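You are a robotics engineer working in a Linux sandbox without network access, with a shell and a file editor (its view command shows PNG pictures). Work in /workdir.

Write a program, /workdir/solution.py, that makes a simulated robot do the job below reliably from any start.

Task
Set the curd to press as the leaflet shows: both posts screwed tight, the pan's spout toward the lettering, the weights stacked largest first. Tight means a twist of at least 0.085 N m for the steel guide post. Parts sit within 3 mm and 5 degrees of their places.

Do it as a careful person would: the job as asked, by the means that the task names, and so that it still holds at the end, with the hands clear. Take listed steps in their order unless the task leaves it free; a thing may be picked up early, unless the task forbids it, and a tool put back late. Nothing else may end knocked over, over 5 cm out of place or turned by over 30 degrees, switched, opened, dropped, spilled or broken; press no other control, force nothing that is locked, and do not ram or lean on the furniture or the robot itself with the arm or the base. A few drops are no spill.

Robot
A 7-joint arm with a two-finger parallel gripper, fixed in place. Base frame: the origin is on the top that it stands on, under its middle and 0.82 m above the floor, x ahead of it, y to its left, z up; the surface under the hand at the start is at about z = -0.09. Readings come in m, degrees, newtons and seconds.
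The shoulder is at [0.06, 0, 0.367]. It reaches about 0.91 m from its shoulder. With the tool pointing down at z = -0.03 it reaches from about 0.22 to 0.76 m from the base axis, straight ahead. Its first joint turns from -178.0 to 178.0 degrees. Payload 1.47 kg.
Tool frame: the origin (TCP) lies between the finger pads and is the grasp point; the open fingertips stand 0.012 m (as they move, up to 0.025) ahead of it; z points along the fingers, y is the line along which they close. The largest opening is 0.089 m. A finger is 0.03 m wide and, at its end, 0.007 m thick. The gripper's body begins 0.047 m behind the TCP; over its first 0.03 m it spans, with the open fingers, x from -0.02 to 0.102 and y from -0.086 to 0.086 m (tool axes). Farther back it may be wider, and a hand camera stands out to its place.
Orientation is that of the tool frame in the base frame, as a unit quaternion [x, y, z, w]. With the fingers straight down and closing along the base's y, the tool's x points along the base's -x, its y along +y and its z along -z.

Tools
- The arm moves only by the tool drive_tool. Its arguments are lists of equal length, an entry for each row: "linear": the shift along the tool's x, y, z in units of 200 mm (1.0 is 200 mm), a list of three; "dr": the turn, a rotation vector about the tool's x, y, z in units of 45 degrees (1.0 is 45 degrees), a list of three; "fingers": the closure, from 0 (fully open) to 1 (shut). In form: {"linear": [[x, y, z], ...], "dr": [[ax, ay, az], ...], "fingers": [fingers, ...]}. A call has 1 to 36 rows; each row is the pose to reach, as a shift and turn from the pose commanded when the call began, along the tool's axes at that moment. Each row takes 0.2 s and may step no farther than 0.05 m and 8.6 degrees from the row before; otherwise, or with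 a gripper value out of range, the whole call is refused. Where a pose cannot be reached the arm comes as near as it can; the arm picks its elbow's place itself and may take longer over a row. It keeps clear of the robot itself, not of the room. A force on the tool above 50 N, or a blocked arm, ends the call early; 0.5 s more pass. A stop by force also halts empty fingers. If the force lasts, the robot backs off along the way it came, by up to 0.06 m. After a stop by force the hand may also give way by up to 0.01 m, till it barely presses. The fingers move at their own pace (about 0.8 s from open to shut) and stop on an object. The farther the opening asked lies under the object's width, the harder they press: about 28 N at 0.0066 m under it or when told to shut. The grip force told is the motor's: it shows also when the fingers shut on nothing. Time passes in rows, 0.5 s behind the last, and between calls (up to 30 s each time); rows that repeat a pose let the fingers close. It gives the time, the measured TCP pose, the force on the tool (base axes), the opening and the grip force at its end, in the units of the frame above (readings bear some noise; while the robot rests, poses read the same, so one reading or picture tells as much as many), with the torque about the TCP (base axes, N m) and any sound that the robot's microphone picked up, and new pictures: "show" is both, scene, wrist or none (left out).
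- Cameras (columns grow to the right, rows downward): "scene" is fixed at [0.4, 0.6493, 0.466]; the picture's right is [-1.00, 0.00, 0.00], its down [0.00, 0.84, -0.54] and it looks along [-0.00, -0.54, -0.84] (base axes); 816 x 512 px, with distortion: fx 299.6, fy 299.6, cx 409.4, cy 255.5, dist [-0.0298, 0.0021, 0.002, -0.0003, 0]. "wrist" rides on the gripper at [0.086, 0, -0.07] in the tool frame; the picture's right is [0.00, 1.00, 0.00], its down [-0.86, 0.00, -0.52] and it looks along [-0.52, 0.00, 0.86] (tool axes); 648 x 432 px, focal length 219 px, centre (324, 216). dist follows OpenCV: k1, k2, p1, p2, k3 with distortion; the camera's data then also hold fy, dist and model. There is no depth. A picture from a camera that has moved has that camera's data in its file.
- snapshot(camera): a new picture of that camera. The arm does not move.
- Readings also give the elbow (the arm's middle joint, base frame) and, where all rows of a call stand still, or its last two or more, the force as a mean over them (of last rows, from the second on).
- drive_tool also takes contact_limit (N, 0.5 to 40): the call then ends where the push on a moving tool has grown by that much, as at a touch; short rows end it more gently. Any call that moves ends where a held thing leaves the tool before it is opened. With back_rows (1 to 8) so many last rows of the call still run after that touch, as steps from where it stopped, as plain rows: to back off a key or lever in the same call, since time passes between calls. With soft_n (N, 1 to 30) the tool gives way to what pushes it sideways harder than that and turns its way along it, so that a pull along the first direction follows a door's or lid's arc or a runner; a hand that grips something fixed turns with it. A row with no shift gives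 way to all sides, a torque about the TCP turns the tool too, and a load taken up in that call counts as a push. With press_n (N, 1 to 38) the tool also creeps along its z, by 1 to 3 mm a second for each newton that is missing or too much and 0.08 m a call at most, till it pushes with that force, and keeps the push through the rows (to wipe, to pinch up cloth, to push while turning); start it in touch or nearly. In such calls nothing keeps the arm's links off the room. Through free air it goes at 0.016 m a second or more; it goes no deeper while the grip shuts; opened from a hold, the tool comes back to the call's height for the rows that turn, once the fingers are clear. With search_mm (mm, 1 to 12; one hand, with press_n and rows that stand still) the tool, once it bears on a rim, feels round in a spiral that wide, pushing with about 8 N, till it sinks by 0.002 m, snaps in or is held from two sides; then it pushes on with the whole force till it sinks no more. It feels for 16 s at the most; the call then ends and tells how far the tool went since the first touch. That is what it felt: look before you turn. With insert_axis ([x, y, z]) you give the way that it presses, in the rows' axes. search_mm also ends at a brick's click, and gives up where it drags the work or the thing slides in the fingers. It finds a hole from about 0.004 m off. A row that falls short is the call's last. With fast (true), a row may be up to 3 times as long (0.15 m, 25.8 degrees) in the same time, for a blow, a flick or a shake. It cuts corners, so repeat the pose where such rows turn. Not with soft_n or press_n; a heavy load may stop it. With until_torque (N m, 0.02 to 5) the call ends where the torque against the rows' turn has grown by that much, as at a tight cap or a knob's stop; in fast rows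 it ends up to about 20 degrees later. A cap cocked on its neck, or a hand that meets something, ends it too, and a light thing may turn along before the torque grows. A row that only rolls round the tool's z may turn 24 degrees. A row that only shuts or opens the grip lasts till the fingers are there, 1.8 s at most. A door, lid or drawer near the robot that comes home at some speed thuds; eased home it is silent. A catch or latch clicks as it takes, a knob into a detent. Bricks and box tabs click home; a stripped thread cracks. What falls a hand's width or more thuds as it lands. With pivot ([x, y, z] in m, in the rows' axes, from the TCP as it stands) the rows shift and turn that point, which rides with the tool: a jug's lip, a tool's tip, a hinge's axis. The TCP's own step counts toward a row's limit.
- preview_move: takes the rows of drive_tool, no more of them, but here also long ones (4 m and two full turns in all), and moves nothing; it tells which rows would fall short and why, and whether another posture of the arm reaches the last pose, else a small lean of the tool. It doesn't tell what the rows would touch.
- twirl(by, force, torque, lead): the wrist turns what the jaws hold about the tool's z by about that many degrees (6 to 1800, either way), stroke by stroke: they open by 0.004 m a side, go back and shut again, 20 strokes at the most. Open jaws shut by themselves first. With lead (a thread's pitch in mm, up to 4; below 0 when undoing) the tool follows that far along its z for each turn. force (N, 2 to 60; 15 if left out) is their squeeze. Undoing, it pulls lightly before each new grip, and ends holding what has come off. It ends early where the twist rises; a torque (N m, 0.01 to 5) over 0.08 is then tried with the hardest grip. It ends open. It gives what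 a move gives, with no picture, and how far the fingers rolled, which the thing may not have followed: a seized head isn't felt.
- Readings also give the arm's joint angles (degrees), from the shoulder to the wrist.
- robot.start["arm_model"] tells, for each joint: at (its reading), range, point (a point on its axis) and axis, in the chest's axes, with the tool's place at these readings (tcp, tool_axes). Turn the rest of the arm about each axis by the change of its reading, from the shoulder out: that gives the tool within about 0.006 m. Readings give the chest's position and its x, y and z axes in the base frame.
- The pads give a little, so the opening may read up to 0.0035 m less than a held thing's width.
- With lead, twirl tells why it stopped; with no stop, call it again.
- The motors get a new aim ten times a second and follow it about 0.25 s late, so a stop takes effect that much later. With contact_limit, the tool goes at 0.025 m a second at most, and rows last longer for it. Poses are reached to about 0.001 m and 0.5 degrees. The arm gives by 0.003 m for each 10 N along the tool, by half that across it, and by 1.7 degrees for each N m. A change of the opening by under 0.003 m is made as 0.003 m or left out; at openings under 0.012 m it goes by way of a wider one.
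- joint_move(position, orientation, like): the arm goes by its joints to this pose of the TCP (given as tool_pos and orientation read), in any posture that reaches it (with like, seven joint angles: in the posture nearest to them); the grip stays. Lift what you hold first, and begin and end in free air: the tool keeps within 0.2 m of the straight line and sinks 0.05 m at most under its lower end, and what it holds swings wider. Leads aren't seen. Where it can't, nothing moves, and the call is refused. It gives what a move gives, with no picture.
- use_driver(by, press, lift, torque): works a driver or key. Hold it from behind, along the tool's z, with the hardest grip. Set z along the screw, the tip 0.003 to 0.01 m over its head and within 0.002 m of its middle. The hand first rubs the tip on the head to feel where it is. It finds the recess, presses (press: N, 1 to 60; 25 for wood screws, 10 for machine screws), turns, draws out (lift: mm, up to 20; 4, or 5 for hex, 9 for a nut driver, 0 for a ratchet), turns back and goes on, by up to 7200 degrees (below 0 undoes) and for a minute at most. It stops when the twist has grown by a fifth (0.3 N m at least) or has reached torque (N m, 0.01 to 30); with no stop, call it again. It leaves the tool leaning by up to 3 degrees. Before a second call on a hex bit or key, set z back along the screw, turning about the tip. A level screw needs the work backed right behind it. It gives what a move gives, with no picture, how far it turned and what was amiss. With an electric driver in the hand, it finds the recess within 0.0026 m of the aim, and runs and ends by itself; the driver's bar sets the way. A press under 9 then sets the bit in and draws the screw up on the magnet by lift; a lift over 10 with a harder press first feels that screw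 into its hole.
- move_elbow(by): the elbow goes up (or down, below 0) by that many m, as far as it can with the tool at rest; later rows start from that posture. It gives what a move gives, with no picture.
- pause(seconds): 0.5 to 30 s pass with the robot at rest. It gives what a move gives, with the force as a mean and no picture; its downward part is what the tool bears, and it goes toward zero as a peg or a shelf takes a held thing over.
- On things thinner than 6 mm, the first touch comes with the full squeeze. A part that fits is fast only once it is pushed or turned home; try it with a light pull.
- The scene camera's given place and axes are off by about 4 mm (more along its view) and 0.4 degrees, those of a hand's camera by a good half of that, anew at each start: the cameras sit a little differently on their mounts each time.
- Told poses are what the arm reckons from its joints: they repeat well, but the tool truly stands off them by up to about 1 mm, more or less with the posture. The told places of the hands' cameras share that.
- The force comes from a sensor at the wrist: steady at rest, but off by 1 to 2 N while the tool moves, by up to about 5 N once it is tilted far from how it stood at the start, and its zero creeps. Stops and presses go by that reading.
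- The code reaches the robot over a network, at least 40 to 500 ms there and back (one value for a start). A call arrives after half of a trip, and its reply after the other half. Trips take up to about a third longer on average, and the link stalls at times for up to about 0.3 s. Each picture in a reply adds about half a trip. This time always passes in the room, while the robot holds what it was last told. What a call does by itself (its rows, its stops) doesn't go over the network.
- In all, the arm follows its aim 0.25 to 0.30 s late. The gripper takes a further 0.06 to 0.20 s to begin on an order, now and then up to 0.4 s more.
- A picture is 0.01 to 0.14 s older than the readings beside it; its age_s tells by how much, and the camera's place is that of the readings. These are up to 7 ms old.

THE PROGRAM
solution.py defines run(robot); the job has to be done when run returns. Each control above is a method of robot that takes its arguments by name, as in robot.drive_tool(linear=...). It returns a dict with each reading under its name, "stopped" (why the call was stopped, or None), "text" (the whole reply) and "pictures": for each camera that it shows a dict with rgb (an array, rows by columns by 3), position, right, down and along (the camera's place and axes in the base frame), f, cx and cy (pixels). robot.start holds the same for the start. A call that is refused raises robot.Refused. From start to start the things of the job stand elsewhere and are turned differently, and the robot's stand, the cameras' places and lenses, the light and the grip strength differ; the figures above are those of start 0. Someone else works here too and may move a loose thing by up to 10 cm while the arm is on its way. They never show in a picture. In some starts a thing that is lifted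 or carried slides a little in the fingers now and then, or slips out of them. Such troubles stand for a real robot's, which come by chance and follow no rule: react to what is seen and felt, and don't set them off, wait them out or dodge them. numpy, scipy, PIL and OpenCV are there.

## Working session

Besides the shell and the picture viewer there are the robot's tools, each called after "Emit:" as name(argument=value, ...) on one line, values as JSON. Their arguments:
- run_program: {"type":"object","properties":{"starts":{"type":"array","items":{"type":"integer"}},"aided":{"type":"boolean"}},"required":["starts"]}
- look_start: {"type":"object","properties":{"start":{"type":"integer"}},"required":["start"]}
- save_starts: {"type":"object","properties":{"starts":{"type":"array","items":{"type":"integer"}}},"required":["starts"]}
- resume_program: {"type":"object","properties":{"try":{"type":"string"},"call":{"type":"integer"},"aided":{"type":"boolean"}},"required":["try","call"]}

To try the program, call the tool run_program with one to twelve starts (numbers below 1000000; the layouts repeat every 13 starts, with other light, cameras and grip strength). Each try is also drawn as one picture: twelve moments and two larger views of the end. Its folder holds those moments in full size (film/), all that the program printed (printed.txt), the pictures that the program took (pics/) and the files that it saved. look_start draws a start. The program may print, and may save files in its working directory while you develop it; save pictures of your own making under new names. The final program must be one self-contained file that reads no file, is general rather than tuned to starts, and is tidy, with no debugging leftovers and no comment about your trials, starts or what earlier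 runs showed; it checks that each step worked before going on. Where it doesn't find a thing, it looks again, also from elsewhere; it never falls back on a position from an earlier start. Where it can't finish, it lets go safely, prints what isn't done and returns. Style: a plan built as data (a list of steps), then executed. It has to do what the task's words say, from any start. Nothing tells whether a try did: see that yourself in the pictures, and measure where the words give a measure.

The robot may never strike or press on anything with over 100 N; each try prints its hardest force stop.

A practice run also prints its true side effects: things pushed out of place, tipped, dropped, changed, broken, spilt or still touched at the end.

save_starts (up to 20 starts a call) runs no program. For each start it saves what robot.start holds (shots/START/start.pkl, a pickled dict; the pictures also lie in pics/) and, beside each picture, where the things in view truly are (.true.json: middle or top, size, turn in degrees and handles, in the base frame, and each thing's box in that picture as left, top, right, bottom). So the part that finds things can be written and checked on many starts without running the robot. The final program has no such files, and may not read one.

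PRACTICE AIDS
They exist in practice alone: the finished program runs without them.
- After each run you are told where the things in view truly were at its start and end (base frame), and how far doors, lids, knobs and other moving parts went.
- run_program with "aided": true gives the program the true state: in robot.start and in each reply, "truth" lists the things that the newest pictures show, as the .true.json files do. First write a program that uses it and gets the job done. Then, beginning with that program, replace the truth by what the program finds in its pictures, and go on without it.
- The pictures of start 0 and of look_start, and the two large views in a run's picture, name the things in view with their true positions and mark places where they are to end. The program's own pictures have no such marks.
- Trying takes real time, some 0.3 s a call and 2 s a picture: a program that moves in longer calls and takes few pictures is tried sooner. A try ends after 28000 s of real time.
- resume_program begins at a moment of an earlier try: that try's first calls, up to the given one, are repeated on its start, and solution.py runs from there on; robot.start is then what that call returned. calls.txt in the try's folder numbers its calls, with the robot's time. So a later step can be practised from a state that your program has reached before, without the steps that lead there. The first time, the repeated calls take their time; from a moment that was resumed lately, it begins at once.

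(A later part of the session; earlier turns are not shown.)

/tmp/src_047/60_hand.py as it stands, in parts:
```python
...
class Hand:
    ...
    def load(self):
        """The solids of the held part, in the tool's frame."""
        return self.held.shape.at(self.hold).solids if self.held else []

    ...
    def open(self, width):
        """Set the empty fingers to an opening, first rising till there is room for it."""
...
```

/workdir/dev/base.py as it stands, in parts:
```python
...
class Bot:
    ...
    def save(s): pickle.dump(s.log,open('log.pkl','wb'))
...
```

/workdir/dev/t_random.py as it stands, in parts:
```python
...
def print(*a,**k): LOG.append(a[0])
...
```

Emit:
run_program(starts=[209,210,211,212,213,214,215,216,217,218,219,220])

```text
start 209: the program ran to its end; ended at 80 s after 39 calls; force stops 1, the hardest at 74 N; side effects: none; picture: runs/048_start209/film.png
truly, at the start (base frame, m): cheese press base middle [0.524, 0.174, -0.07], turned 136.0 degrees; blue whey pan middle [0.771, 0.25, -0.079], turned 148.0 degrees; wrapped curd middle [0.48, 0.483, -0.07], turned -45.0 degrees; perforated cheese hoop middle [0.701, 0.374, -0.055], turned 77.0 degrees; wooden follower middle [0.708, 0.098, -0.062], turned 8.0 degrees; pressing bar middle [0.721, -0.059, -0.04], turned 128.0 degrees; large iron weight middle [0.208, 0.256, -0.076], turned 16.0 degrees; medium iron weight middle [0.426, 0.567, -0.079], turned -163.0 degrees; small iron weight middle [0.631, 0.27, -0.079], turned -115.0 degrees; steel guide post middle [0.341, 0.375, -0.002], turned 125.0 degrees; steel guide post middle [0.306, 0.424, -0.002], turned 125.0 degrees; drilled post rest middle [0.324, 0.399, -0.072], turned 125.0 degrees
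truly, at the end (base frame, m): cheese press base middle [0.524, 0.174, -0.07], turned 136.0 degrees; blue whey pan middle [0.771, 0.25, -0.079], turned 148.0 degrees; wrapped curd middle [0.48, 0.483, -0.07], turned -45.0 degrees; perforated cheese hoop middle [0.701, 0.374, -0.055], turned 77.0 degrees; wooden follower middle [0.708, 0.098, -0.062], turned 8.0 degrees; pressing bar middle [0.721, -0.059, -0.04], turned 128.0 degrees; large iron weight middle [0.208, 0.256, -0.076], turned 16.0 degrees; medium iron weight middle [0.426, 0.567, -0.079], turned -163.0 degrees; small iron weight middle [0.631, 0.27, -0.079], turned -115.0 degrees; steel guide post middle [0.341, 0.375, -0.002], turned 125.0 degrees; steel guide post middle [0.306, 0.424, -0.002], turned 125.0 degrees; leaflet middle [0.758, -0.37, 0.043], turned 134.0 degrees; folded blue t-shirt middle [0.532, -0.523, 0.03], turned 46.0 degrees; folded red t-shirt middle [0.531, -0.516, 0.01], turned 44.0 degrees; sock middle [0.28, -0.324, 0.005], its own corners (two of the hem, then the upper outer ends) [[0.471, -0.298, 0.007], [0.275, -0.234, 0.002], [0.099, -0.407, 0.003], [0.161, -0.459, 0.003]], the middle of its top edge [0.327, -0.301, 0.002], 100% lying open; hive roof middle [0.898, -0.247, -0.055], turned 135.0 degrees
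survey: the hand ran into something
Not done: place first post, tighten first post, place second post, tighten second post, place pan, place curd, place hoop, place follower, place bar, place large weight, place medium weight, place small weight

start 210: the program ran to its end; ended at 834 s after 343 calls; force stops 0; side effects: none; picture: runs/048_start210/film.png
truly, at the start (base frame, m): cheese press base middle [0.524, 0.24, -0.07], turned 142.0 degrees; blue whey pan middle [0.753, 0.35, -0.079], turned -136.0 degrees; wrapped curd middle [0.487, 0.45, -0.066], turned 50.0 degrees; perforated cheese hoop middle [0.585, 0.383, -0.055], turned 129.0 degrees; wooden follower middle [0.681, 0.139, -0.062], turned 17.0 degrees; pressing bar middle [0.601, -0.052, -0.04], turned 46.0 degrees; large iron weight middle [0.36, 0.338, -0.076], turned -69.0 degrees; medium iron weight middle [0.298, 0.476, -0.079], turned 7.0 degrees; small iron weight middle [0.743, 0.025, -0.079], turned -3.0 degrees; steel guide post middle [0.23, 0.313, -0.002], turned 147.0 degrees; steel guide post middle [0.179, 0.346, -0.002], turned 147.0 degrees; leaflet middle [0.342, 0.06, 0.043], turned 135.0 degrees; curd stand middle [0.431, 0.448, -0.087], turned 103.0 degrees; drilled post rest middle [0.204, 0.329, -0.072], turned 147.0 degrees
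truly, at the end (base frame, m): cheese press base middle [0.525, 0.24, -0.07], turned 142.0 degrees; blue whey pan middle [0.532, 0.25, -0.058], turned 142.0 degrees; perforated cheese hoop middle [0.525, 0.239, -0.03], turned 91.0 degrees; wooden follower middle [0.525, 0.239, 0.008], turned 8.0 degrees; pressing bar middle [0.525, 0.239, 0.086], turned 142.0 degrees; large iron weight middle [0.525, 0.239, 0.066], turned -63.0 degrees; medium iron weight middle [0.525, 0.239, 0.091], turned -31.0 degrees; small iron weight middle [0.524, 0.238, 0.114], turned 33.0 degrees; steel guide post middle [0.591, 0.187, 0.017], turned 56.0 degrees; steel guide post middle [0.458, 0.292, 0.017], turned 110.0 degrees; leaflet middle [0.342, 0.06, 0.043], turned 135.0 degrees; curd stand middle [0.431, 0.448, -0.087], turned 103.0 degrees; drilled post rest middle [0.204, 0.329, -0.072], turned 147.0 degrees

start 211: the program ran to its end; ended at 810 s after 320 calls; force stops 0; side effects: none; picture: runs/048_start211/film.png
truly, at the start (base frame, m): cheese press base middle [0.553, -0.208, -0.07], turned 97.0 degrees; blue whey pan middle [0.701, -0.472, -0.079], turned 51.0 degrees; wrapped curd middle [0.465, 0.08, -0.07], turned 89.0 degrees; perforated cheese hoop middle [0.709, -0.268, -0.055], turned -22.0 degrees; wooden follower middle [0.741, -0.144, -0.062], turned 88.0 degrees; pressing bar middle [0.474, -0.474, -0.04], turned -98.0 degrees; large iron weight middle [0.545, -0.007, -0.076], turned -65.0 degrees; medium iron weight middle [0.816, 0.004, -0.079], turned 38.0 degrees; small iron weight middle [0.575, -0.474, -0.079], turned -106.0 degrees; steel guide post middle [0.546, 0.09, -0.002], turned 62.0 degrees; steel guide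 post middle [0.574, 0.143, -0.002], turned 62.0 degrees; drilled post rest middle [0.56, 0.116, -0.072], turned 62.0 degrees; curd stand middle [0.673, -0.015, -0.087], turned 90.0 degrees; leaflet middle [0.318, -0.197, 0.043], turned 92.0 degrees
truly, at the end (base frame, m): cheese press base middle [0.553, -0.208, -0.07], turned 97.0 degrees; blue whey pan middle [0.566, -0.207, -0.058], turned 97.0 degrees; perforated cheese hoop middle [0.553, -0.208, -0.03], turned -44.0 degrees; wooden follower middle [0.553, -0.208, 0.008], turned 65.0 degrees; pressing bar middle [0.553, -0.208, 0.086], turned -83.0 degrees; large iron weight middle [0.552, -0.208, 0.066], turned 107.0 degrees; medium iron weight middle [0.552, -0.208, 0.091], turned 15.0 degrees; small iron weight middle [0.553, -0.207, 0.114], turned -84.0 degrees; steel guide post middle [0.564, -0.292, 0.017], turned 10.0 degrees; steel guide post middle [0.542, -0.124, 0.017], turned 42.0 degrees; leaflet middle [0.318, -0.197, 0.043], turned 92.0 degrees; curd stand middle [0.673, -0.015, -0.087], turned 90.0 degrees; drilled post rest middle [0.56, 0.116, -0.072], turned 62.0 degrees

start 212: the program ran to its end; ended at 745 s after 314 calls; force stops 0; side effects: none; picture: runs/048_start212/film.png
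truly, at the start (base frame, m): cheese press base middle [0.479, 0.267, -0.07], turned 135.0 degrees; blue whey pan middle [0.664, 0.193, -0.079], turned 131.0 degrees; wrapped curd middle [0.541, 0.44, -0.07], turned 23.0 degrees; perforated cheese hoop middle [0.646, 0.38, -0.055], turned 118.0 degrees; wooden follower middle [0.733, 0.323, -0.062], turned -80.0 degrees; pressing bar middle [0.638, 0.052, -0.04], turned -47.0 degrees; large iron weight middle [0.493, 0.566, -0.076], turned 18.0 degrees; medium iron weight middle [0.322, 0.375, -0.079], turned -53.0 degrees; small iron weight middle [0.76, 0.092, -0.079], turned 39.0 degrees; steel guide post middle [0.255, 0.426, -0.002], turned 158.0 degrees; steel guide post middle [0.2, 0.449, -0.002], turned 158.0 degrees; leaflet middle [0.398, 0.051, 0.043], turned 127.0 degrees; drilled post rest middle [0.227, 0.438, -0.072], turned 158.0 degrees; curd stand middle [0.416, 0.465, -0.087], turned 135.0 degrees
truly, at the end (base frame, m): cheese press base middle [0.479, 0.267, -0.07], turned 135.0 degrees; blue whey pan middle [0.489, 0.276, -0.058], turned 135.0 degrees; perforated cheese hoop middle [0.479, 0.267, -0.03], turned -167.0 degrees; wooden follower middle [0.479, 0.267, 0.008], turned -126.0 degrees; pressing bar middle [0.48, 0.267, 0.086], turned -45.0 degrees; large iron weight middle [0.48, 0.267, 0.066], turned -27.0 degrees; medium iron weight middle [0.479, 0.267, 0.091], turned -158.0 degrees; small iron weight middle [0.479, 0.267, 0.114], turned 53.0 degrees; steel guide post middle [0.539, 0.207, 0.017], turned 179.0 degrees; steel guide post middle [0.419, 0.327, 0.017], turned 132.0 degrees; leaflet middle [0.398, 0.051, 0.043], turned 127.0 degrees; curd stand middle [0.416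, 0.465, -0.087], turned 135.0 degrees; drilled post rest middle [0.227, 0.438, -0.072], turned 158.0 degrees

start 213: the program ran to its end; ended at 825 s after 316 calls; force stops 0; side effects: none; picture: runs/048_start213/film.png
truly, at the start (base frame, m): cheese press base middle [0.465, 0.242, -0.07], turned 131.0 degrees; blue whey pan middle [0.789, 0.222, -0.079], turned 36.0 degrees; wrapped curd middle [0.413, 0.597, -0.07], turned -99.0 degrees; perforated cheese hoop middle [0.603, 0.385, -0.055], turned 122.0 degrees; wooden follower middle [0.533, 0.443, -0.062], turned -153.0 degrees; pressing bar middle [0.623, 0.063, -0.04], turned 133.0 degrees; large iron weight middle [0.329, 0.411, -0.076], turned 21.0 degrees; medium iron weight middle [0.234, 0.467, -0.079], turned 119.0 degrees; small iron weight middle [0.624, 0.164, -0.079], turned 131.0 degrees; steel guide post middle [0.161, 0.357, -0.002], turned 107.0 degrees; steel guide post middle [0.144, 0.414, -0.002], turned 107.0 degrees; leaflet middle [0.351, 0.09, 0.043], turned 135.0 degrees; curd stand middle [0.416, 0.465, -0.087], turned 135.0 degrees
truly, at the end (base frame, m): cheese press base middle [0.465, 0.242, -0.07], turned 131.0 degrees; blue whey pan middle [0.475, 0.251, -0.058], turned 131.0 degrees; perforated cheese hoop middle [0.466, 0.243, -0.03], turned 73.0 degrees; wooden follower middle [0.466, 0.243, 0.008], turned 158.0 degrees; pressing bar middle [0.466, 0.242, 0.086], turned 131.0 degrees; large iron weight middle [0.466, 0.242, 0.066], turned -28.0 degrees; medium iron weight middle [0.465, 0.242, 0.091], turned 85.0 degrees; small iron weight middle [0.466, 0.243, 0.114], turned -158.0 degrees; steel guide post middle [0.521, 0.178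, 0.017], turned 62.0 degrees; steel guide post middle [0.41, 0.307, 0.017], turned 79.0 degrees; leaflet middle [0.351, 0.09, 0.043], turned 135.0 degrees; curd stand middle [0.416, 0.465, -0.087], turned 135.0 degrees

start 214: the program ran to its end; ended at 736 s after 309 calls; force stops 0; side effects: none; picture: runs/048_start214/film.png
truly, at the start (base frame, m): cheese press base middle [0.499, -0.022, 0.02], turned 136.0 degrees; blue whey pan middle [0.337, -0.196, 0.011], turned 55.0 degrees; wrapped curd middle [0.599, -0.375, 0.02], turned 96.0 degrees; perforated cheese hoop middle [0.225, -0.024, 0.035], turned 145.0 degrees; wooden follower middle [0.435, -0.35, 0.028], turned -77.0 degrees; pressing bar middle [0.301, 0.173, 0.05], turned -50.0 degrees; large iron weight middle [0.64, -0.13, 0.014], turned -54.0 degrees; medium iron weight middle [0.379, -0.072, 0.011], turned 34.0 degrees; small iron weight middle [0.242, 0.1, 0.011], turned -91.0 degrees; steel guide post middle [0.754, -0.149, 0.088], turned -77.0 degrees; steel guide post middle [0.768, -0.208, 0.088], turned -77.0 degrees; curd stand middle [0.504, -0.253, 0.003], turned -45.0 degrees; leaflet middle [0.621, 0.128, 0.133], turned -45.0 degrees
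truly, at the end (base frame, m): cheese press base middle [0.498, -0.022, 0.02], turned 136.0 degrees; blue whey pan middle [0.507, -0.013, 0.032], turned 136.0 degrees; perforated cheese hoop middle [0.499, -0.022, 0.06], turned 132.0 degrees; wooden follower middle [0.499, -0.022, 0.098], turned -31.0 degrees; pressing bar middle [0.498, -0.022, 0.176], turned -44.0 degrees; large iron weight middle [0.499, -0.022, 0.156], turned -8.0 degrees; medium iron weight middle [0.498, -0.022, 0.181], turned 155.0 degrees; small iron weight middle [0.498, -0.022, 0.204], turned -149.0 degrees; steel guide post middle [0.437, 0.037, 0.107], turned -53.0 degrees; steel guide post middle [0.56, -0.081, 0.107], turned -44.0 degrees; leaflet middle [0.621, 0.128, 0.133], turned -45.0 degrees; curd stand middle [0.504, -0.253, 0.003], turned -45.0 degrees; drilled post rest middle [0.761, -0.179, 0.018], turned -76.0 degrees

start 215: the program ran to its end; ended at 734 s after 319 calls; force stops 0; side effects: none; picture: runs/048_start215/film.png
truly, at the start (base frame, m): cheese press base middle [0.468, 0.303, -0.07], turned 134.0 degrees; blue whey pan middle [0.674, 0.199, -0.079], turned -51.0 degrees; wrapped curd middle [0.412, 0.574, -0.064], turned 163.0 degrees; perforated cheese hoop middle [0.725, 0.366, -0.055], turned -155.0 degrees; wooden follower middle [0.555, 0.543, -0.062], turned -122.0 degrees; pressing bar middle [0.763, 0.132, -0.04], turned -125.0 degrees; large iron weight middle [0.152, 0.461, -0.076], turned -1.0 degrees; medium iron weight middle [0.226, 0.603, -0.079], turned -50.0 degrees; small iron weight middle [0.632, 0.315, -0.079], turned -7.0 degrees; steel guide post middle [0.295, 0.46, -0.002], turned 137.0 degrees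; steel guide post middle [0.251, 0.501, -0.002], turned 137.0 degrees; drilled post rest middle [0.273, 0.481, -0.072], turned 137.0 degrees
truly, at the end (base frame, m): cheese press base middle [0.468, 0.303, -0.07], turned 134.0 degrees; blue whey pan middle [0.478, 0.312, -0.058], turned 134.0 degrees; perforated cheese hoop middle [0.468, 0.303, -0.03], turned 174.0 degrees; wooden follower middle [0.468, 0.303, 0.008], turned 176.0 degrees; pressing bar middle [0.468, 0.303, 0.086], turned -47.0 degrees; large iron weight middle [0.468, 0.303, 0.066], turned -62.0 degrees; medium iron weight middle [0.469, 0.303, 0.091], turned -142.0 degrees; small iron weight middle [0.469, 0.303, 0.114], turned -9.0 degrees; steel guide post middle [0.527, 0.241, 0.017], turned 64.0 degrees; steel guide post middle [0.41, 0.365, 0.017], turned 123.0 degrees; leaflet middle [0.326, 0.182, 0.043], turned 134.0 degrees; drilled post rest middle [0.273, 0.481, -0.072], turned 137.0 degrees; curd stand middle [0.452, 0.587, -0.087], turned 129.0 degrees

start 216: the program ran to its end; ended at 912 s after 383 calls; force stops 0; side effects: none; picture: runs/048_start216/film.png
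truly, at the start (base frame, m): cheese press base middle [0.564, -0.07, -0.07], turned 85.0 degrees; blue whey pan middle [0.576, -0.351, -0.079], turned -14.0 degrees; wrapped curd middle [0.628, 0.254, -0.07], turned -125.0 degrees; perforated cheese hoop middle [0.803, -0.09, -0.055], turned 113.0 degrees; wooden follower middle [0.751, 0.003, -0.062], turned -134.0 degrees; pressing bar middle [0.444, -0.315, -0.04], turned -75.0 degrees; large iron weight middle [0.313, 0.256, -0.076], turned 79.0 degrees; medium iron weight middle [0.457, 0.116, -0.079], turned 111.0 degrees; small iron weight middle [0.755, -0.369, -0.079], turned -57.0 degrees; steel guide post middle [0.497, 0.201, -0.002], turned 93.0 degrees; steel guide post middle [0.493, 0.261, -0.002], turned 93.0 degrees; drilled post rest middle [0.495, 0.231, -0.072], turned 93.0 degrees; leaflet middle [0.279, -0.016, 0.043], turned 91.0 degrees
truly, at the end (base frame, m): cheese press base middle [0.564, -0.071, -0.07], turned 85.0 degrees; blue whey pan middle [0.577, -0.071, -0.058], turned 85.0 degrees; perforated cheese hoop middle [0.564, -0.071, -0.03], turned 63.0 degrees; wooden follower middle [0.565, -0.07, 0.008], turned 175.0 degrees; pressing bar middle [0.565, -0.071, 0.086], turned -95.0 degrees; large iron weight middle [0.564, -0.07, 0.066], turned 39.0 degrees; medium iron weight middle [0.564, -0.071, 0.091], turned 62.0 degrees; small iron weight middle [0.565, -0.071, 0.114], turned -32.0 degrees; steel guide post middle [0.556, -0.155, 0.017], turned 13.0 degrees; steel guide post middle [0.572, 0.014, 0.017], turned 59.0 degrees; leaflet middle [0.279, -0.016, 0.043], turned 91.0 degrees; curd stand middle [0.623, 0.135, -0.087], turned 90.0 degrees; drilled post rest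 middle [0.495, 0.23, -0.072], turned 94.0 degrees
place pan: it slipped out of the fingers
place large weight: it slipped out of the fingers

start 217: the program ran to its end; ended at 825 s after 343 calls; force stops 0; side effects: none; picture: runs/048_start217/film.png
truly, at the start (base frame, m): cheese press base middle [0.487, 0.322, -0.07], turned 148.0 degrees; blue whey pan middle [0.658, 0.208, -0.079], turned 142.0 degrees; wrapped curd middle [0.445, 0.605, -0.07], turned -7.0 degrees; perforated cheese hoop middle [0.656, 0.378, -0.055], turned 149.0 degrees; wooden follower middle [0.604, 0.459, -0.062], turned -122.0 degrees; pressing bar middle [0.631, 0.065, -0.04], turned 135.0 degrees; large iron weight middle [0.318, 0.407, -0.076], turned 128.0 degrees; medium iron weight middle [0.129, 0.419, -0.079], turned 125.0 degrees; small iron weight middle [0.72, 0.129, -0.079], turned 140.0 degrees; steel guide post middle [0.281, 0.542, -0.002], turned 136.0 degrees; steel guide post middle [0.238, 0.584, -0.002], turned 136.0 degrees; leaflet middle [0.299, 0.21, 0.043], turned 135.0 degrees; drilled post rest middle [0.26, 0.563, -0.072], turned 136.0 degrees; curd stand middle [0.38, 0.501, -0.087], turned 135.0 degrees
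truly, at the end (base frame, m): cheese press base middle [0.487, 0.321, -0.07], turned 148.0 degrees; blue whey pan middle [0.494, 0.331, -0.058], turned 148.0 degrees; perforated cheese hoop middle [0.486, 0.321, -0.03], turned 118.0 degrees; wooden follower middle [0.485, 0.321, 0.008], turned -168.0 degrees; pressing bar middle [0.488, 0.321, 0.086], turned 148.0 degrees; large iron weight middle [0.488, 0.321, 0.066], turned 141.0 degrees; medium iron weight middle [0.488, 0.321, 0.091], turned 86.0 degrees; small iron weight middle [0.487, 0.321, 0.114], turned 168.0 degrees; steel guide post middle [0.559, 0.276, 0.017], turned 59.0 degrees; steel guide post middle [0.414, 0.366, 0.017], turned 105.0 degrees; leaflet middle [0.299, 0.21, 0.043], turned 135.0 degrees; curd stand middle [0.38, 0.501, -0.087], turned 135.0 degrees; drilled post rest middle [0.26, 0.563, -0.072], turned 136.0 degrees
place medium weight: it slipped out of the fingers

start 218: the program ran to its end; ended at 734 s after 321 calls; force stops 0; side effects: none; picture: runs/048_start218/film.png
truly, at the start (base frame, m): cheese press base middle [0.516, 0.288, -0.07], turned 134.0 degrees; blue whey pan middle [0.713, 0.185, -0.079], turned 106.0 degrees; wrapped curd middle [0.267, 0.562, -0.07], turned 39.0 degrees; perforated cheese hoop middle [0.671, 0.447, -0.055], turned -159.0 degrees; wooden follower middle [0.351, 0.373, -0.062], turned -118.0 degrees; pressing bar middle [0.643, 0.034, -0.04], turned 141.0 degrees; large iron weight middle [0.565, 0.494, -0.076], turned 46.0 degrees; medium iron weight middle [0.462, 0.605, -0.079], turned 117.0 degrees; small iron weight middle [0.746, 0.031, -0.079], turned -43.0 degrees; steel guide post middle [0.205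, 0.4, -0.002], turned 166.0 degrees; steel guide post middle [0.147, 0.414, -0.002], turned 166.0 degrees; leaflet middle [0.298, 0.112, 0.043], turned 134.0 degrees; curd stand middle [0.416, 0.465, -0.087], turned 135.0 degrees
truly, at the end (base frame, m): cheese press base middle [0.516, 0.288, -0.07], turned 134.0 degrees; blue whey pan middle [0.526, 0.297, -0.058], turned 134.0 degrees; perforated cheese hoop middle [0.516, 0.288, -0.03], turned 169.0 degrees; wooden follower middle [0.516, 0.289, 0.008], turned -164.0 degrees; pressing bar middle [0.516, 0.289, 0.086], turned 134.0 degrees; large iron weight middle [0.516, 0.289, 0.066], turned 14.0 degrees; medium iron weight middle [0.516, 0.288, 0.091], turned 84.0 degrees; small iron weight middle [0.516, 0.289, 0.114], turned 0.0 degrees; steel guide post middle [0.575, 0.227, 0.017], turned -179.0 degrees; steel guide post middle [0.458, 0.35, 0.017], turned 139.0 degrees; leaflet middle [0.298, 0.112, 0.043], turned 134.0 degrees; curd stand middle [0.416, 0.465, -0.087], turned 135.0 degrees

start 219: the program ran to its end; ended at 834 s after 339 calls; force stops 0; side effects: none; picture: runs/048_start219/film.png
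truly, at the start (base frame, m): cheese press base middle [0.459, 0.246, -0.07], turned 157.0 degrees; blue whey pan middle [0.764, 0.33, -0.079], turned -141.0 degrees; wrapped curd middle [0.202, 0.476, -0.07], turned -136.0 degrees; perforated cheese hoop middle [0.61, 0.509, -0.055], turned -85.0 degrees; wooden follower middle [0.554, 0.431, -0.062], turned 64.0 degrees; pressing bar middle [0.641, 0.02, -0.04], turned 141.0 degrees; large iron weight middle [0.281, 0.33, -0.076], turned -130.0 degrees; medium iron weight middle [0.462, 0.581, -0.079], turned -37.0 degrees; small iron weight middle [0.768, 0.06, -0.079], turned -37.0 degrees; steel guide post middle [0.327, 0.523, -0.002], turned 165.0 degrees; steel guide post middle [0.269, 0.539, -0.002], turned 165.0 degrees; leaflet middle [0.295, 0.097, 0.043], turned 137.0 degrees; curd stand middle [0.416, 0.465, -0.087], turned 135.0 degrees; drilled post rest middle [0.298, 0.531, -0.072], turned 165.0 degrees
truly, at the end (base frame, m): cheese press base middle [0.459, 0.246, -0.07], turned 157.0 degrees; blue whey pan middle [0.464, 0.258, -0.058], turned 157.0 degrees; perforated cheese hoop middle [0.459, 0.246, -0.03], turned -109.0 degrees; wooden follower middle [0.459, 0.246, 0.008], turned 41.0 degrees; pressing bar middle [0.458, 0.247, 0.086], turned 157.0 degrees; large iron weight middle [0.458, 0.247, 0.066], turned -108.0 degrees; medium iron weight middle [0.458, 0.247, 0.091], turned -60.0 degrees; small iron weight middle [0.458, 0.247, 0.114], turned -1.0 degrees; steel guide post middle [0.537, 0.213, 0.017], turned 172.0 degrees; steel guide post middle [0.381, 0.28, 0.017], turned 134.0 degrees; leaflet middle [0.295, 0.097, 0.043], turned 137.0 degrees; curd stand middle [0.416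, 0.465, -0.087], turned 135.0 degrees; drilled post rest middle [0.298, 0.53, -0.072], turned 165.0 degrees

start 220: the program ran to its end; ended at 832 s after 333 calls; force stops 0; side effects: none; picture: runs/048_start220/film.png
truly, at the start (base frame, m): cheese press base middle [0.476, -0.026, 0.02], turned 145.0 degrees; blue whey pan middle [0.211, 0.028, 0.011], turned 144.0 degrees; wrapped curd middle [0.389, -0.343, 0.026], turned -173.0 degrees; perforated cheese hoop middle [0.238, -0.208, 0.035], turned -169.0 degrees; wooden follower middle [0.43, -0.17, 0.028], turned -71.0 degrees; pressing bar middle [0.345, 0.207, 0.05], turned -121.0 degrees; large iron weight middle [0.506, -0.402, 0.014], turned 36.0 degrees; medium iron weight middle [0.575, -0.166, 0.011], turned -118.0 degrees; small iron weight middle [0.262, 0.285, 0.011], turned 8.0 degrees; steel guide post middle [0.677, -0.205, 0.088], turned -27.0 degrees; steel guide post middle [0.731, -0.232, 0.088], turned -27.0 degrees; curd stand middle [0.413, -0.309, 0.003], turned -56.0 degrees
truly, at the end (base frame, m): cheese press base middle [0.476, -0.026, 0.02], turned 145.0 degrees; blue whey pan middle [0.483, -0.015, 0.032], turned 145.0 degrees; perforated cheese hoop middle [0.476, -0.026, 0.06], turned -129.0 degrees; wooden follower middle [0.475, -0.026, 0.098], turned -31.0 degrees; pressing bar middle [0.477, -0.025, 0.176], turned -35.0 degrees; large iron weight middle [0.477, -0.025, 0.156], turned 16.0 degrees; medium iron weight middle [0.477, -0.025, 0.181], turned -93.0 degrees; small iron weight middle [0.477, -0.026, 0.204], turned 3.0 degrees; steel guide post middle [0.407, 0.023, 0.107], turned 21.0 degrees; steel guide post middle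 [0.545, -0.075, 0.107], turned -9.0 degrees; leaflet middle [0.641, 0.102, 0.133], turned -45.0 degrees; drilled post rest middle [0.704, -0.219, 0.018], turned -27.0 degrees; curd stand middle [0.413, -0.309, 0.003], turned -56.0 degrees
```

View /workdir/runs/048_start209/film.png

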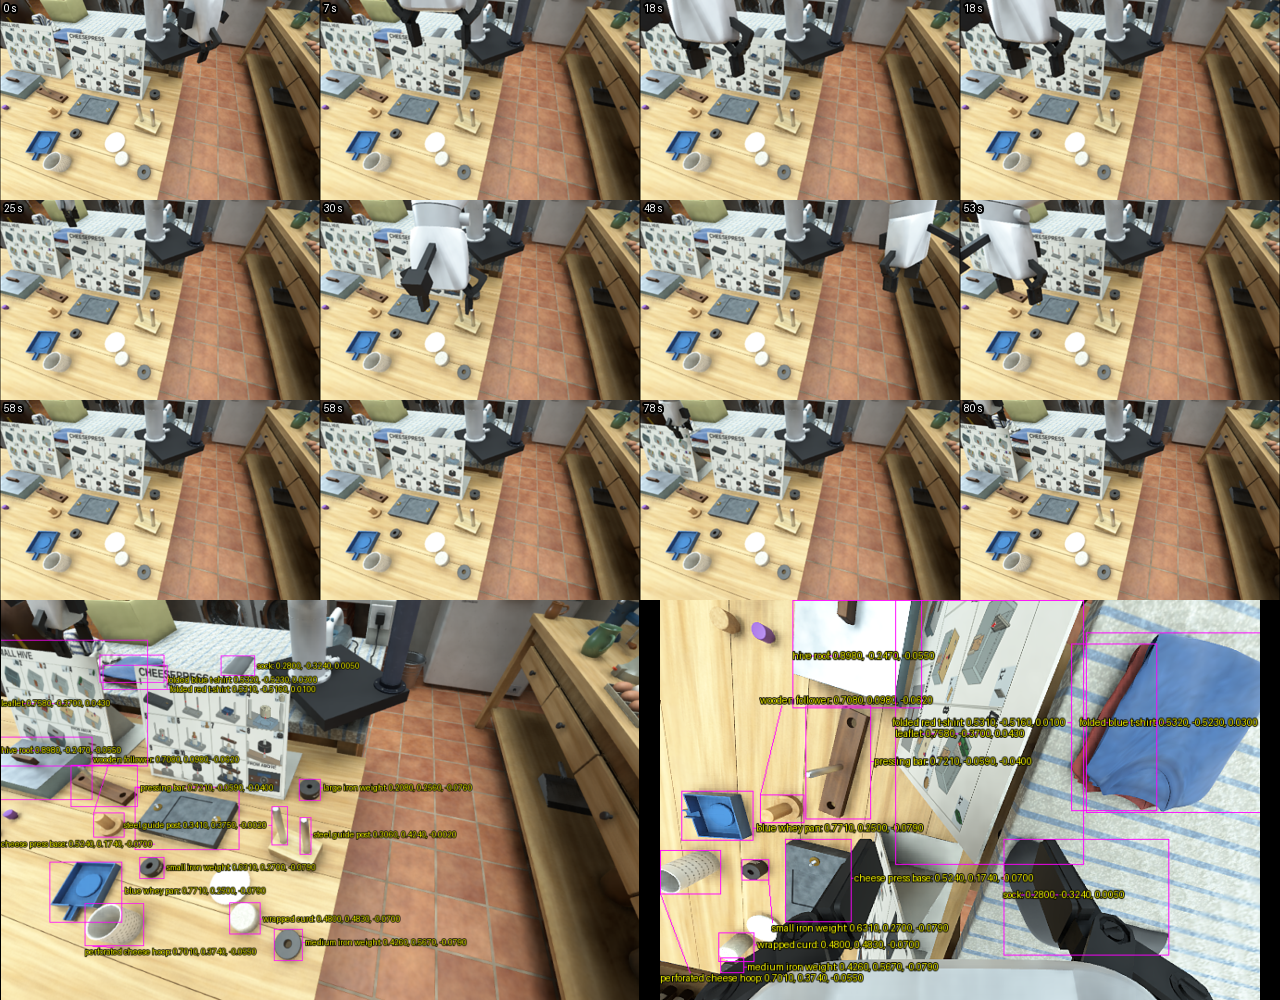

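```bash
cd /workdir; cat runs/048_start209/calls.txt | awk '{printf "%s %s %s | ", $1,$2,$4}'; echo; python3 - <<'E'
import json,glob,numpy as np
from PIL import Image, ImageDraw
fs=sorted(glob.glob('runs/048_start209/pics/*_wrist.png')); ims=[]
for f in fs:
    im=Image.open(f).convert('RGB').resize((390,260)); j=json.load(open(f[:-3]+'json'))
    ImageDraw.Draw(im).text((4,4),f[-13:-10]+' '+str(np.round(j['position'],3)),fill=(255,0,0)); ims.append(np.array(im))
while len(ims)%4: ims.append(ims[0]*0)
Image.fromarray(np.vstack([np.hstack(ims[i:i+4]) for i in range(0,len(ims),4)])).save('/tmp/a.png')
print(len(fs))
E
```

```text
1 2.0 drive_tool | 2 4.8 joint_move | 3 4.9 snapshot | 4 7.0 joint_move | 5 7.1 snapshot | 6 9.7 joint_move | 7 9.8 snapshot | 8 18.0 joint_move | 9 21.1 joint_move | 10 22.9 drive_tool | 11 23.0 snapshot | 12 24.6 joint_move | 13 24.6 snapshot | 14 26.4 joint_move | 15 26.4 snapshot | 16 28.1 joint_move | 17 28.1 snapshot | 18 30.5 joint_move | 19 30.6 snapshot | 20 32.8 joint_move | 21 32.9 snapshot | 22 47.8 joint_move | 23 47.9 snapshot | 24 49.4 joint_move | 25 49.4 snapshot | 26 51.4 joint_move | 27 51.5 snapshot | 28 52.9 joint_move | 29 53.0 snapshot | 30 54.6 joint_move | 31 54.7 snapshot | 32 56.1 joint_move | 33 56.2 snapshot | 34 58.3 joint_move | 35 58.4 snapshot | 36 59.9 joint_move | 37 59.9 snapshot | 38 77.5 joint_move | 39 80.3 drive_tool | 
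18
```

View /tmp/a.png

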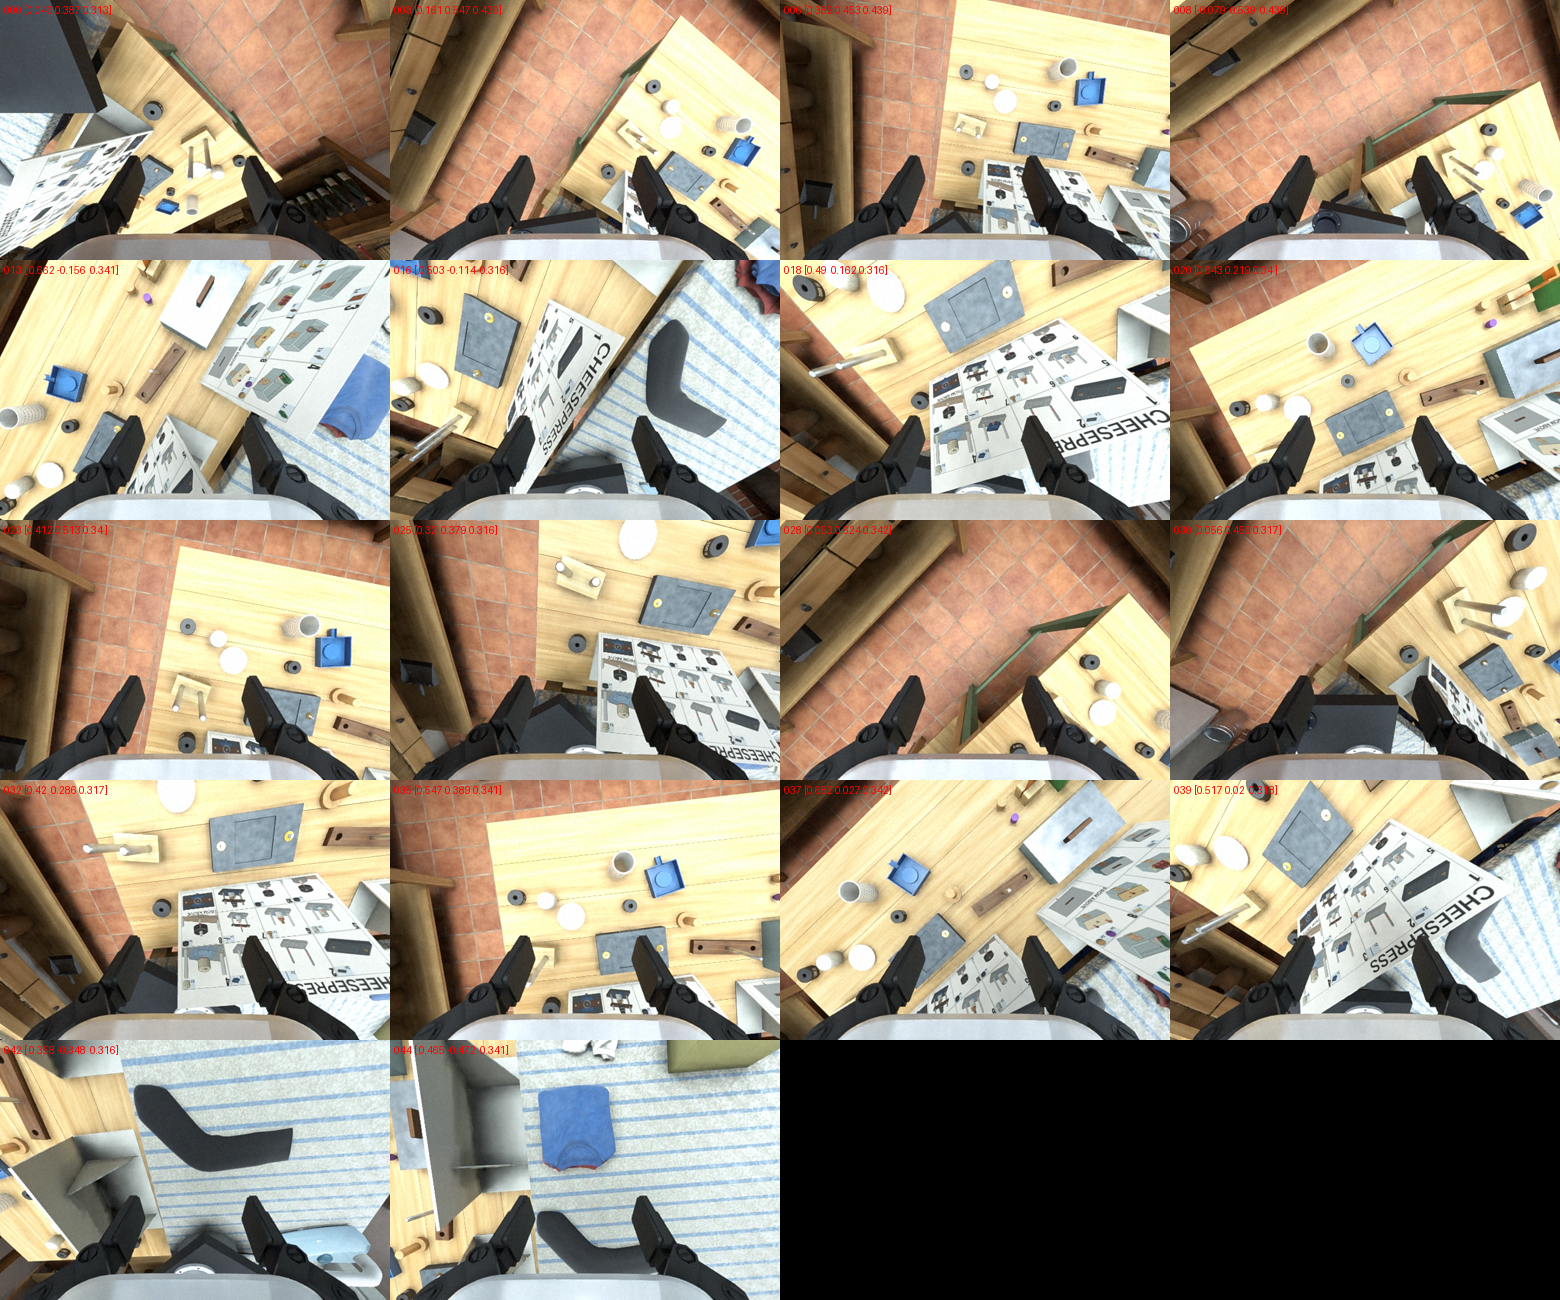

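```bash
cd /workdir; sed -n '1,/^class Relief/p' src/40_vision.py; grep -n -A12 "^LEAFLET" src/20_shapes.py
```

```text
# ---------------------------------------------------------------- seeing

def camera_axes(picture):
    return Rotation.from_matrix(np.array([picture["right"], picture["down"], picture["along"]]).T).as_matrix()


def tint(rgb):
    logs = np.log(rgb + 4)
    return np.stack([logs[..., 0] - logs[..., 1], logs[..., 2] - logs[..., 1], logs[..., 1]], -1)


def likeness(tints, colour):
    """From 1 for the same colour to 0 for quite another. A bright colour may also show cut off at 255."""
    rgb = np.exp(np.asarray(colour) @ [[1, 0, 0], [0, 0, 1], [1, 1, 1]]) - 4
    looks = [colour] + [tint(np.minimum(gain * rgb, 255)) for gain in (0.9, 1.05) if (gain * rgb > 255).any()]
    weights = np.float32([0.11, 0.14, 0.55]) ** -2
    return 1 / (1 + np.min([(tints - np.float32(look)) ** 2 @ weights for look in looks], axis=0))


class Grid:
    """The cells of a level square; columns run along x, rows along y."""

    def __init__(self, centre, half, cell):
        self.cell, self.size = cell, 2 * int(half / cell) + 1
        self.corner = centre[:2] - cell * (self.size // 2)

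    def place(self, row, column, z):
        return np.r_[self.corner + self.cell * np.array([column, row]), z]

    def pixels(self, points):
        return (points[..., :2] - self.corner) / self.cell


def sample(image, pixels, how=cv2.INTER_LINEAR):
    if not len(pixels):
        return np.zeros(pixels.shape[:-1] + image.shape[2:], image.dtype)
    grid = pixels.reshape(len(pixels), -1, 2).astype(np.float32)
    return cv2.remap(image, grid, None, how).reshape(pixels.shape[:-1] + image.shape[2:])


class View:
    """A picture from the hand's camera, with the hand itself masked out."""

    def __init__(self, picture, tool, width, mount):
        self.image = cv2.GaussianBlur(picture["rgb"].astype(np.float32), (0, 0), 0.6)
        self.told = Pose(tool.p, camera_axes(picture))
        self.focal, self.centre = picture["f"], np.array([picture["cx"], picture["cy"]]) - 0.5
        self.tool, self.mount = tool, mount
        self.free = np.ones(self.image.shape[:2], np.uint8)
        for solid in finger_solids(width) + HAND_BODY[:1]:
            self.paint(self.free, solid.at(tool), 1.5 * MM, 0)
        self.free[:3] = self.free[-3:] = self.free[:, :3] = self.free[:, -3:] = 0

    @property
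    def camera(self):
        return self.told @ self.mount

    def project(self, points):
        local = self.camera.local(points)
        return self.focal * local[..., :2] / np.maximum(local[..., 2:], 0.005) + self.centre

    def paint(self, mask, solid, margin, value):
        outline = self.project(Solid(solid.pose, solid.half + margin, solid.round).skin(0.03))
        cv2.fillConvexPoly(mask, cv2.convexHull(outline.astype(np.int32)), value)

    def without(self, solids):
        """The same view with these solids masked out."""
        view = copy(self)
        view.free = self.free.copy()
        for solid in solids:
            self.paint(view.free, solid, 6 * MM, 0)
        return view

    def shows(self, points, solids=()):
        seen = sample(self.free, self.project(points), cv2.INTER_NEAREST) > 0
        for solid in solids:
            seen &= ~solid.hides(points, self.camera.p)
        return seen

    def flatten(self, image, grid, z):
        """The image laid on the grid at height z, and how well each cell is seen."""
        camera = self.camera
        plane = np.c_[np.eye(3, 2) * grid.cell, grid.place(0, 0, z) - camera.p]
        lens = np.array([[self.focal, 0, self.centre[0]], [0, self.focal, self.centre[1]], [0, 0, 1]])
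        warp = lens @ camera.R.T @ plane
        flat, free = (cv2.warpPerspective(layer, warp, (grid.size, grid.size), flags=how | cv2.WARP_INVERSE_MAP)
                      for layer, how in ((image, cv2.INTER_LINEAR), (self.free, cv2.INTER_NEAREST)))
        x, y = np.float32(plane[:2, 2:] + grid.cell * np.arange(grid.size))
        ahead = np.float32(camera.R[:, 2])
        free = cv2.erode(free, None) * (ahead[0] * x + ahead[1] * y[:, None] + ahead[2] * np.float32(plane[2, 2]) > 0)
        return flat, free * np.float32(0.1) / (x ** 2 + y[:, None] ** 2 + np.float32(plane[2, 2] ** 2))

    def edges_of(self, form, others=()):
        """The edges of a placed shape that this picture should show."""
        edges = form.contour(self.camera.p)
        return edges[self.shows(edges[:, :3], form.solids + list(others))]

    def crossings(self, edges):
        pixels = self.project(edges[:, :3])
        along = unit(self.project(edges[:, :3] + 0.1 * MM * edges[:, 3:]) - pixels + 1e-9)
        return pixels, along, along[:, ::-1] * (1, -1)

    def match(self, edges, reach):
        """For model edges: the pixel offset to the picture's edge, its strength and its gradient in space."""
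        pixels, along, across = self.crossings(edges)
        steps = np.arange(-reach - 1, reach + 1.01, 0.5)
        spots = pixels[:, None] + steps[:, None] * across[:, None]
        profile = sum(sample(self.image, spots + k * along[:, None]) for k in (-1, 0, 1)) / 3
        slope = np.linalg.norm(profile[:, 2:] - profile[:, :-2], axis=-1)
        before, peak, after = slope[:, :-2], slope[:, 1:-1], slope[:, 2:]
        merit = np.sqrt(peak) * ((peak >= before) & (peak > after)) / (1 + (steps[2:-2] / reach) ** 2)
        best = np.arange(len(edges)), merit.argmax(1)
        bend = np.minimum(before[best] - 2 * peak[best] + after[best], -1e-6)
        offset = steps[2:-2][best[1]] + 0.25 * np.clip((before[best] - after[best]) / bend, -1, 1)
        strength = np.where(merit[best] > 0, peak[best] ** 2 / (peak[best] ** 2 + 5.0 ** 2), 0)
        local = self.camera.local(edges[:, :3])
        gradient = np.c_[across, -(across * local[:, :2]).sum(1) / local[:, 2]] * self.focal / local[:, 2:]
        return offset, strength, gradient @ self.camera.R.T

    def support(self, edges):
        """For model edges: near 1 where the picture has such an edge, near 0 on average elsewhere."""
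        pixels, along, across = self.crossings(edges)
        over, beside = (((sample(self.image, pixels + 0.7 * way) - sample(self.image, pixels - 0.7 * way)) ** 2).sum(-1)
                        for way in (across, along))
        return (over - beside) / (over + beside + 8.0 ** 2)


def fit(views, form, pose, spread, reaches, others=(), mount=None):
    """Move a shape onto the pictures' edges.

    Spread tells how far it may be off, along and about its own axes. A mount that is given is corrected too.
    """
    stiffness = np.r_[np.asarray(spread), [4 * MM] * 3, [0.4 * DEG] * 3] ** -2.0
    size, moved = 12 if mount else 6, np.zeros(12)
    for reach in reaches:
        normal, pull = np.diag(stiffness), -stiffness * moved
        placed = form.at(pose)
        for view in views:
            edges, camera = view.edges_of(placed, others), view.camera
            if len(edges):
                offset, strength, gradient = view.match(edges, reach)
                weight = 0.2 * strength / (1 + (offset / (0.25 * reach + 0.15)) ** 2) ** 2
                J = np.hstack([gradient @ pose.R, np.cross(edges[:, :3] - pose.p, gradient) @ pose.R,
                               -gradient @ camera.R, -np.cross(edges[:, :3] - camera.p, gradient) @ camera.R])
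                normal += J.T @ (J * weight[:, None])
                pull += J.T @ (weight * offset)
        step = np.linalg.solve(normal[:size, :size], pull[:size])
        moved[:size] += step
        pose = pose @ Pose(step[:3], turn(step[3:6]))
        if mount:
            mount.p, mount.R = mount.place(step[6:9]), mount.R @ turn(step[9:])
    return pose


def explore(views, form, pose, spread, judge, rounds, others=()):
    """Fit a shape from many starts about pose, closing in on the best. Returns the judge's mark and that pose."""
    draw, found = np.random.default_rng(0), []
    for k, count in enumerate(rounds):
        centres = [entry[1] for entry in found[:3]] or [pose]
        for n in range(count):
            offset = spread * draw.uniform(-2, 2, 6) * (draw.random(6) < 0.55) * 0.45 ** k
            start = centres[n % len(centres)] @ Pose(offset[:3], turn(offset[3:]))
            fitted = fit(views, form, start, 0.4 * spread, (8, 5, 3, 2), others)
            found.append((judge(fitted), fitted))
        found.sort(key=mark, reverse=True)
    return found[0]


def agreement(views, form, table, others=()):
    """How well a placed shape explains the pictures: by its edges, and by its colour."""
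    support, weights = [[0.0] * 10], [[1.0] * 10]
    colours, kinds = np.unique(form.spots[:, 3:], axis=0, return_inverse=True)
    alike, counts = np.zeros(len(colours)), np.ones(len(colours))
    for view in views:
        edges = view.edges_of(form, others)
        support.append(view.support(edges))
        weights.append(0.1 / ((edges[:, :3] - view.camera.p) ** 2).sum(1))
        seen = view.shows(form.spots[:, :3], form.solids + list(others))
        tints = tint(sample(view.image, view.project(form.spots[seen, :3])))
        np.add.at(alike, kinds.ravel()[seen], likeness(tints, table + form.spots[seen, 3:]))
        np.add.at(counts, kinds.ravel()[seen], 1)
    edges = np.average(np.concatenate(support), weights=np.concatenate(weights))
    return edges, np.prod(alike / counts) ** (1 / len(colours))


class Scan:
    """Edge directions and colours of level slices through the scene, averaged over some views."""

    def __init__(self, views, grid, level, table):
        self.views, self.grid, self.level, self.table = views, grid, level, table
        self.images = [cv2.GaussianBlur(v.image, (0, 0), 0.4 * grid.cell * v.focal / (v.camera.p[2] - level))
                       for v in views]
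        self.slices = {}

    def slice(self, height, colour=None):
        """The likeness to a colour or, without one, the doubled edge angle as two layers."""
        key = round(height / (2 * MM)), colour
        if key not in self.slices:
            total, weight = 0, np.float32(0.15)
            for view, image in zip(self.views, self.images):
                flat, seen = view.flatten(image, self.grid, self.level + height)
                if colour:
                    layers = likeness(tint(flat), self.table + colour)[None]
                else:
                    gx, gy = (cv2.Sobel(flat, -1, *way, scale=0.25) for way in ((1, 0), (0, 1)))
                    layers = np.stack([gy * gy - gx * gx, -2 * gx * gy]) @ np.ones(3, np.float32)
                    layers /= np.hypot(*layers) + 12 ** 2
                total, weight = total + layers * seen, weight + seen
            self.slices[key] = total / weight
        return self.slices[key]

    def candidates(self, form, count):
        """The likeliest poses of a shape that stands on the table."""
        grid, size = self.grid, self.grid.size
        edges = form.edges[np.abs(form.edges[:, 5]) < 0.45]
        edges = edges[::1 + len(edges) // 100]
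        pad = int(max(form.radius, np.abs(form.spots[:, :2]).max() * 1.5) / grid.cell) + 2
        padded = {}

        def layers(row, colour=None):
            whole = self.slice(row[2], colour)
            if id(whole) not in padded:
                padded[id(whole)] = np.pad(whole, ((0, 0), (pad, pad), (pad, pad)))
            i, j = pad + np.round(row[1::-1] / grid.cell).astype(int)
            return padded[id(whole)][:, i:i + size, j:j + size]

        best, best_yaw = np.zeros((2, size, size), np.float32)
        turns = 1 + int(form.symmetry * form.radius / (2 * grid.cell))
        for yaw in np.linspace(0, form.symmetry, turns, endpoint=False):
            turned = Shape([], edges, form.spots).at(upright(np.zeros(3), yaw))
            lines = np.zeros_like(best)
            for row in turned.edges:
                double = 2 * np.arctan2(row[4], row[3])
                for layer, share in zip(layers(row), (np.cos(double), np.sin(double))):
                    cv2.scaleAdd(layer, share / len(edges), lines, lines)
            score = lines * sum(layers(row, tuple(row[3:]))[0] for row in turned.spots) ** 2
            best_yaw[score > best] = yaw
            best = np.maximum(best, score)
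        peaks = np.argwhere((best == ndimage.maximum_filter(best, 9)) & (best > 0))
        peaks = peaks[np.argsort(-best[tuple(peaks.T)])[:count]]
        return [upright(grid.place(i, j, self.level), best_yaw[i, j]) for i, j in peaks]


def table_colours(views):
    """What the table's colour may be: that of pale wood, plain or overlit, or one that fills much of the views."""
    tints = rest = np.vstack([tint(view.image)[view.free > 0][::40] for view in views])
    guesses = [PALE_WOOD]
    while len(guesses) < 4 and len(rest):
        guesses.append(max(rest[::1 + len(rest) // 300], key=lambda c: (likeness(rest, c) > 0.7) @ np.exp(rest[:, 2])))
        rest = rest[likeness(rest, guesses[-1]) < 0.35]
    groups = [tints[likeness(tints, guess) > 0.35] for guess in guesses]
    return [np.median(group, axis=0) for group in groups if len(group)] + [np.array(OVERLIT_WOOD)]


def find_level(views, colour, centre, top):
    """The height below top at which the views agree best on the grain of a wood of this colour."""
    grid, grains = Grid(centre, 0.55, 4 * MM), []
    for view in views:
        tints = tint(view.image)
        wood = (likeness(tints, colour) > 0.35) & (view.free > 0)
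        grain = cv2.GaussianBlur(tints[..., 2], (0, 0), 1.2) - cv2.GaussianBlur(tints[..., 2], (0, 0), 4)
        grains.append(np.tanh(grain / 0.01) * ndimage.binary_erosion(wood, iterations=3))

    def accord(z):
        flats = np.array([np.prod([flat, seen > 0], axis=0) for flat, seen in
                          (view.flatten(grain, grid, z) for view, grain in zip(views, grains))])
        return (flats.sum(0) ** 2).sum() / ((flats ** 2).sum() + 1)

    rough = max(np.arange(top - 0.45, top, 6 * MM), key=accord)
    return max(rough + np.arange(-6, 7) * MM, key=accord)


def depths(region, pitch):
    """For each cell, how deep it lies in a region; below 0 outside it."""
    return ndimage.distance_transform_edt(region, pitch) - ndimage.distance_transform_edt(~region, pitch)


class Relief:
163:LEAFLET = leaflet_shape()
```

Emit:
save_starts(starts=[209])

```text
shots/209: start.pkl, pics/000_scene.true.json, pics/000_wrist.true.json
```

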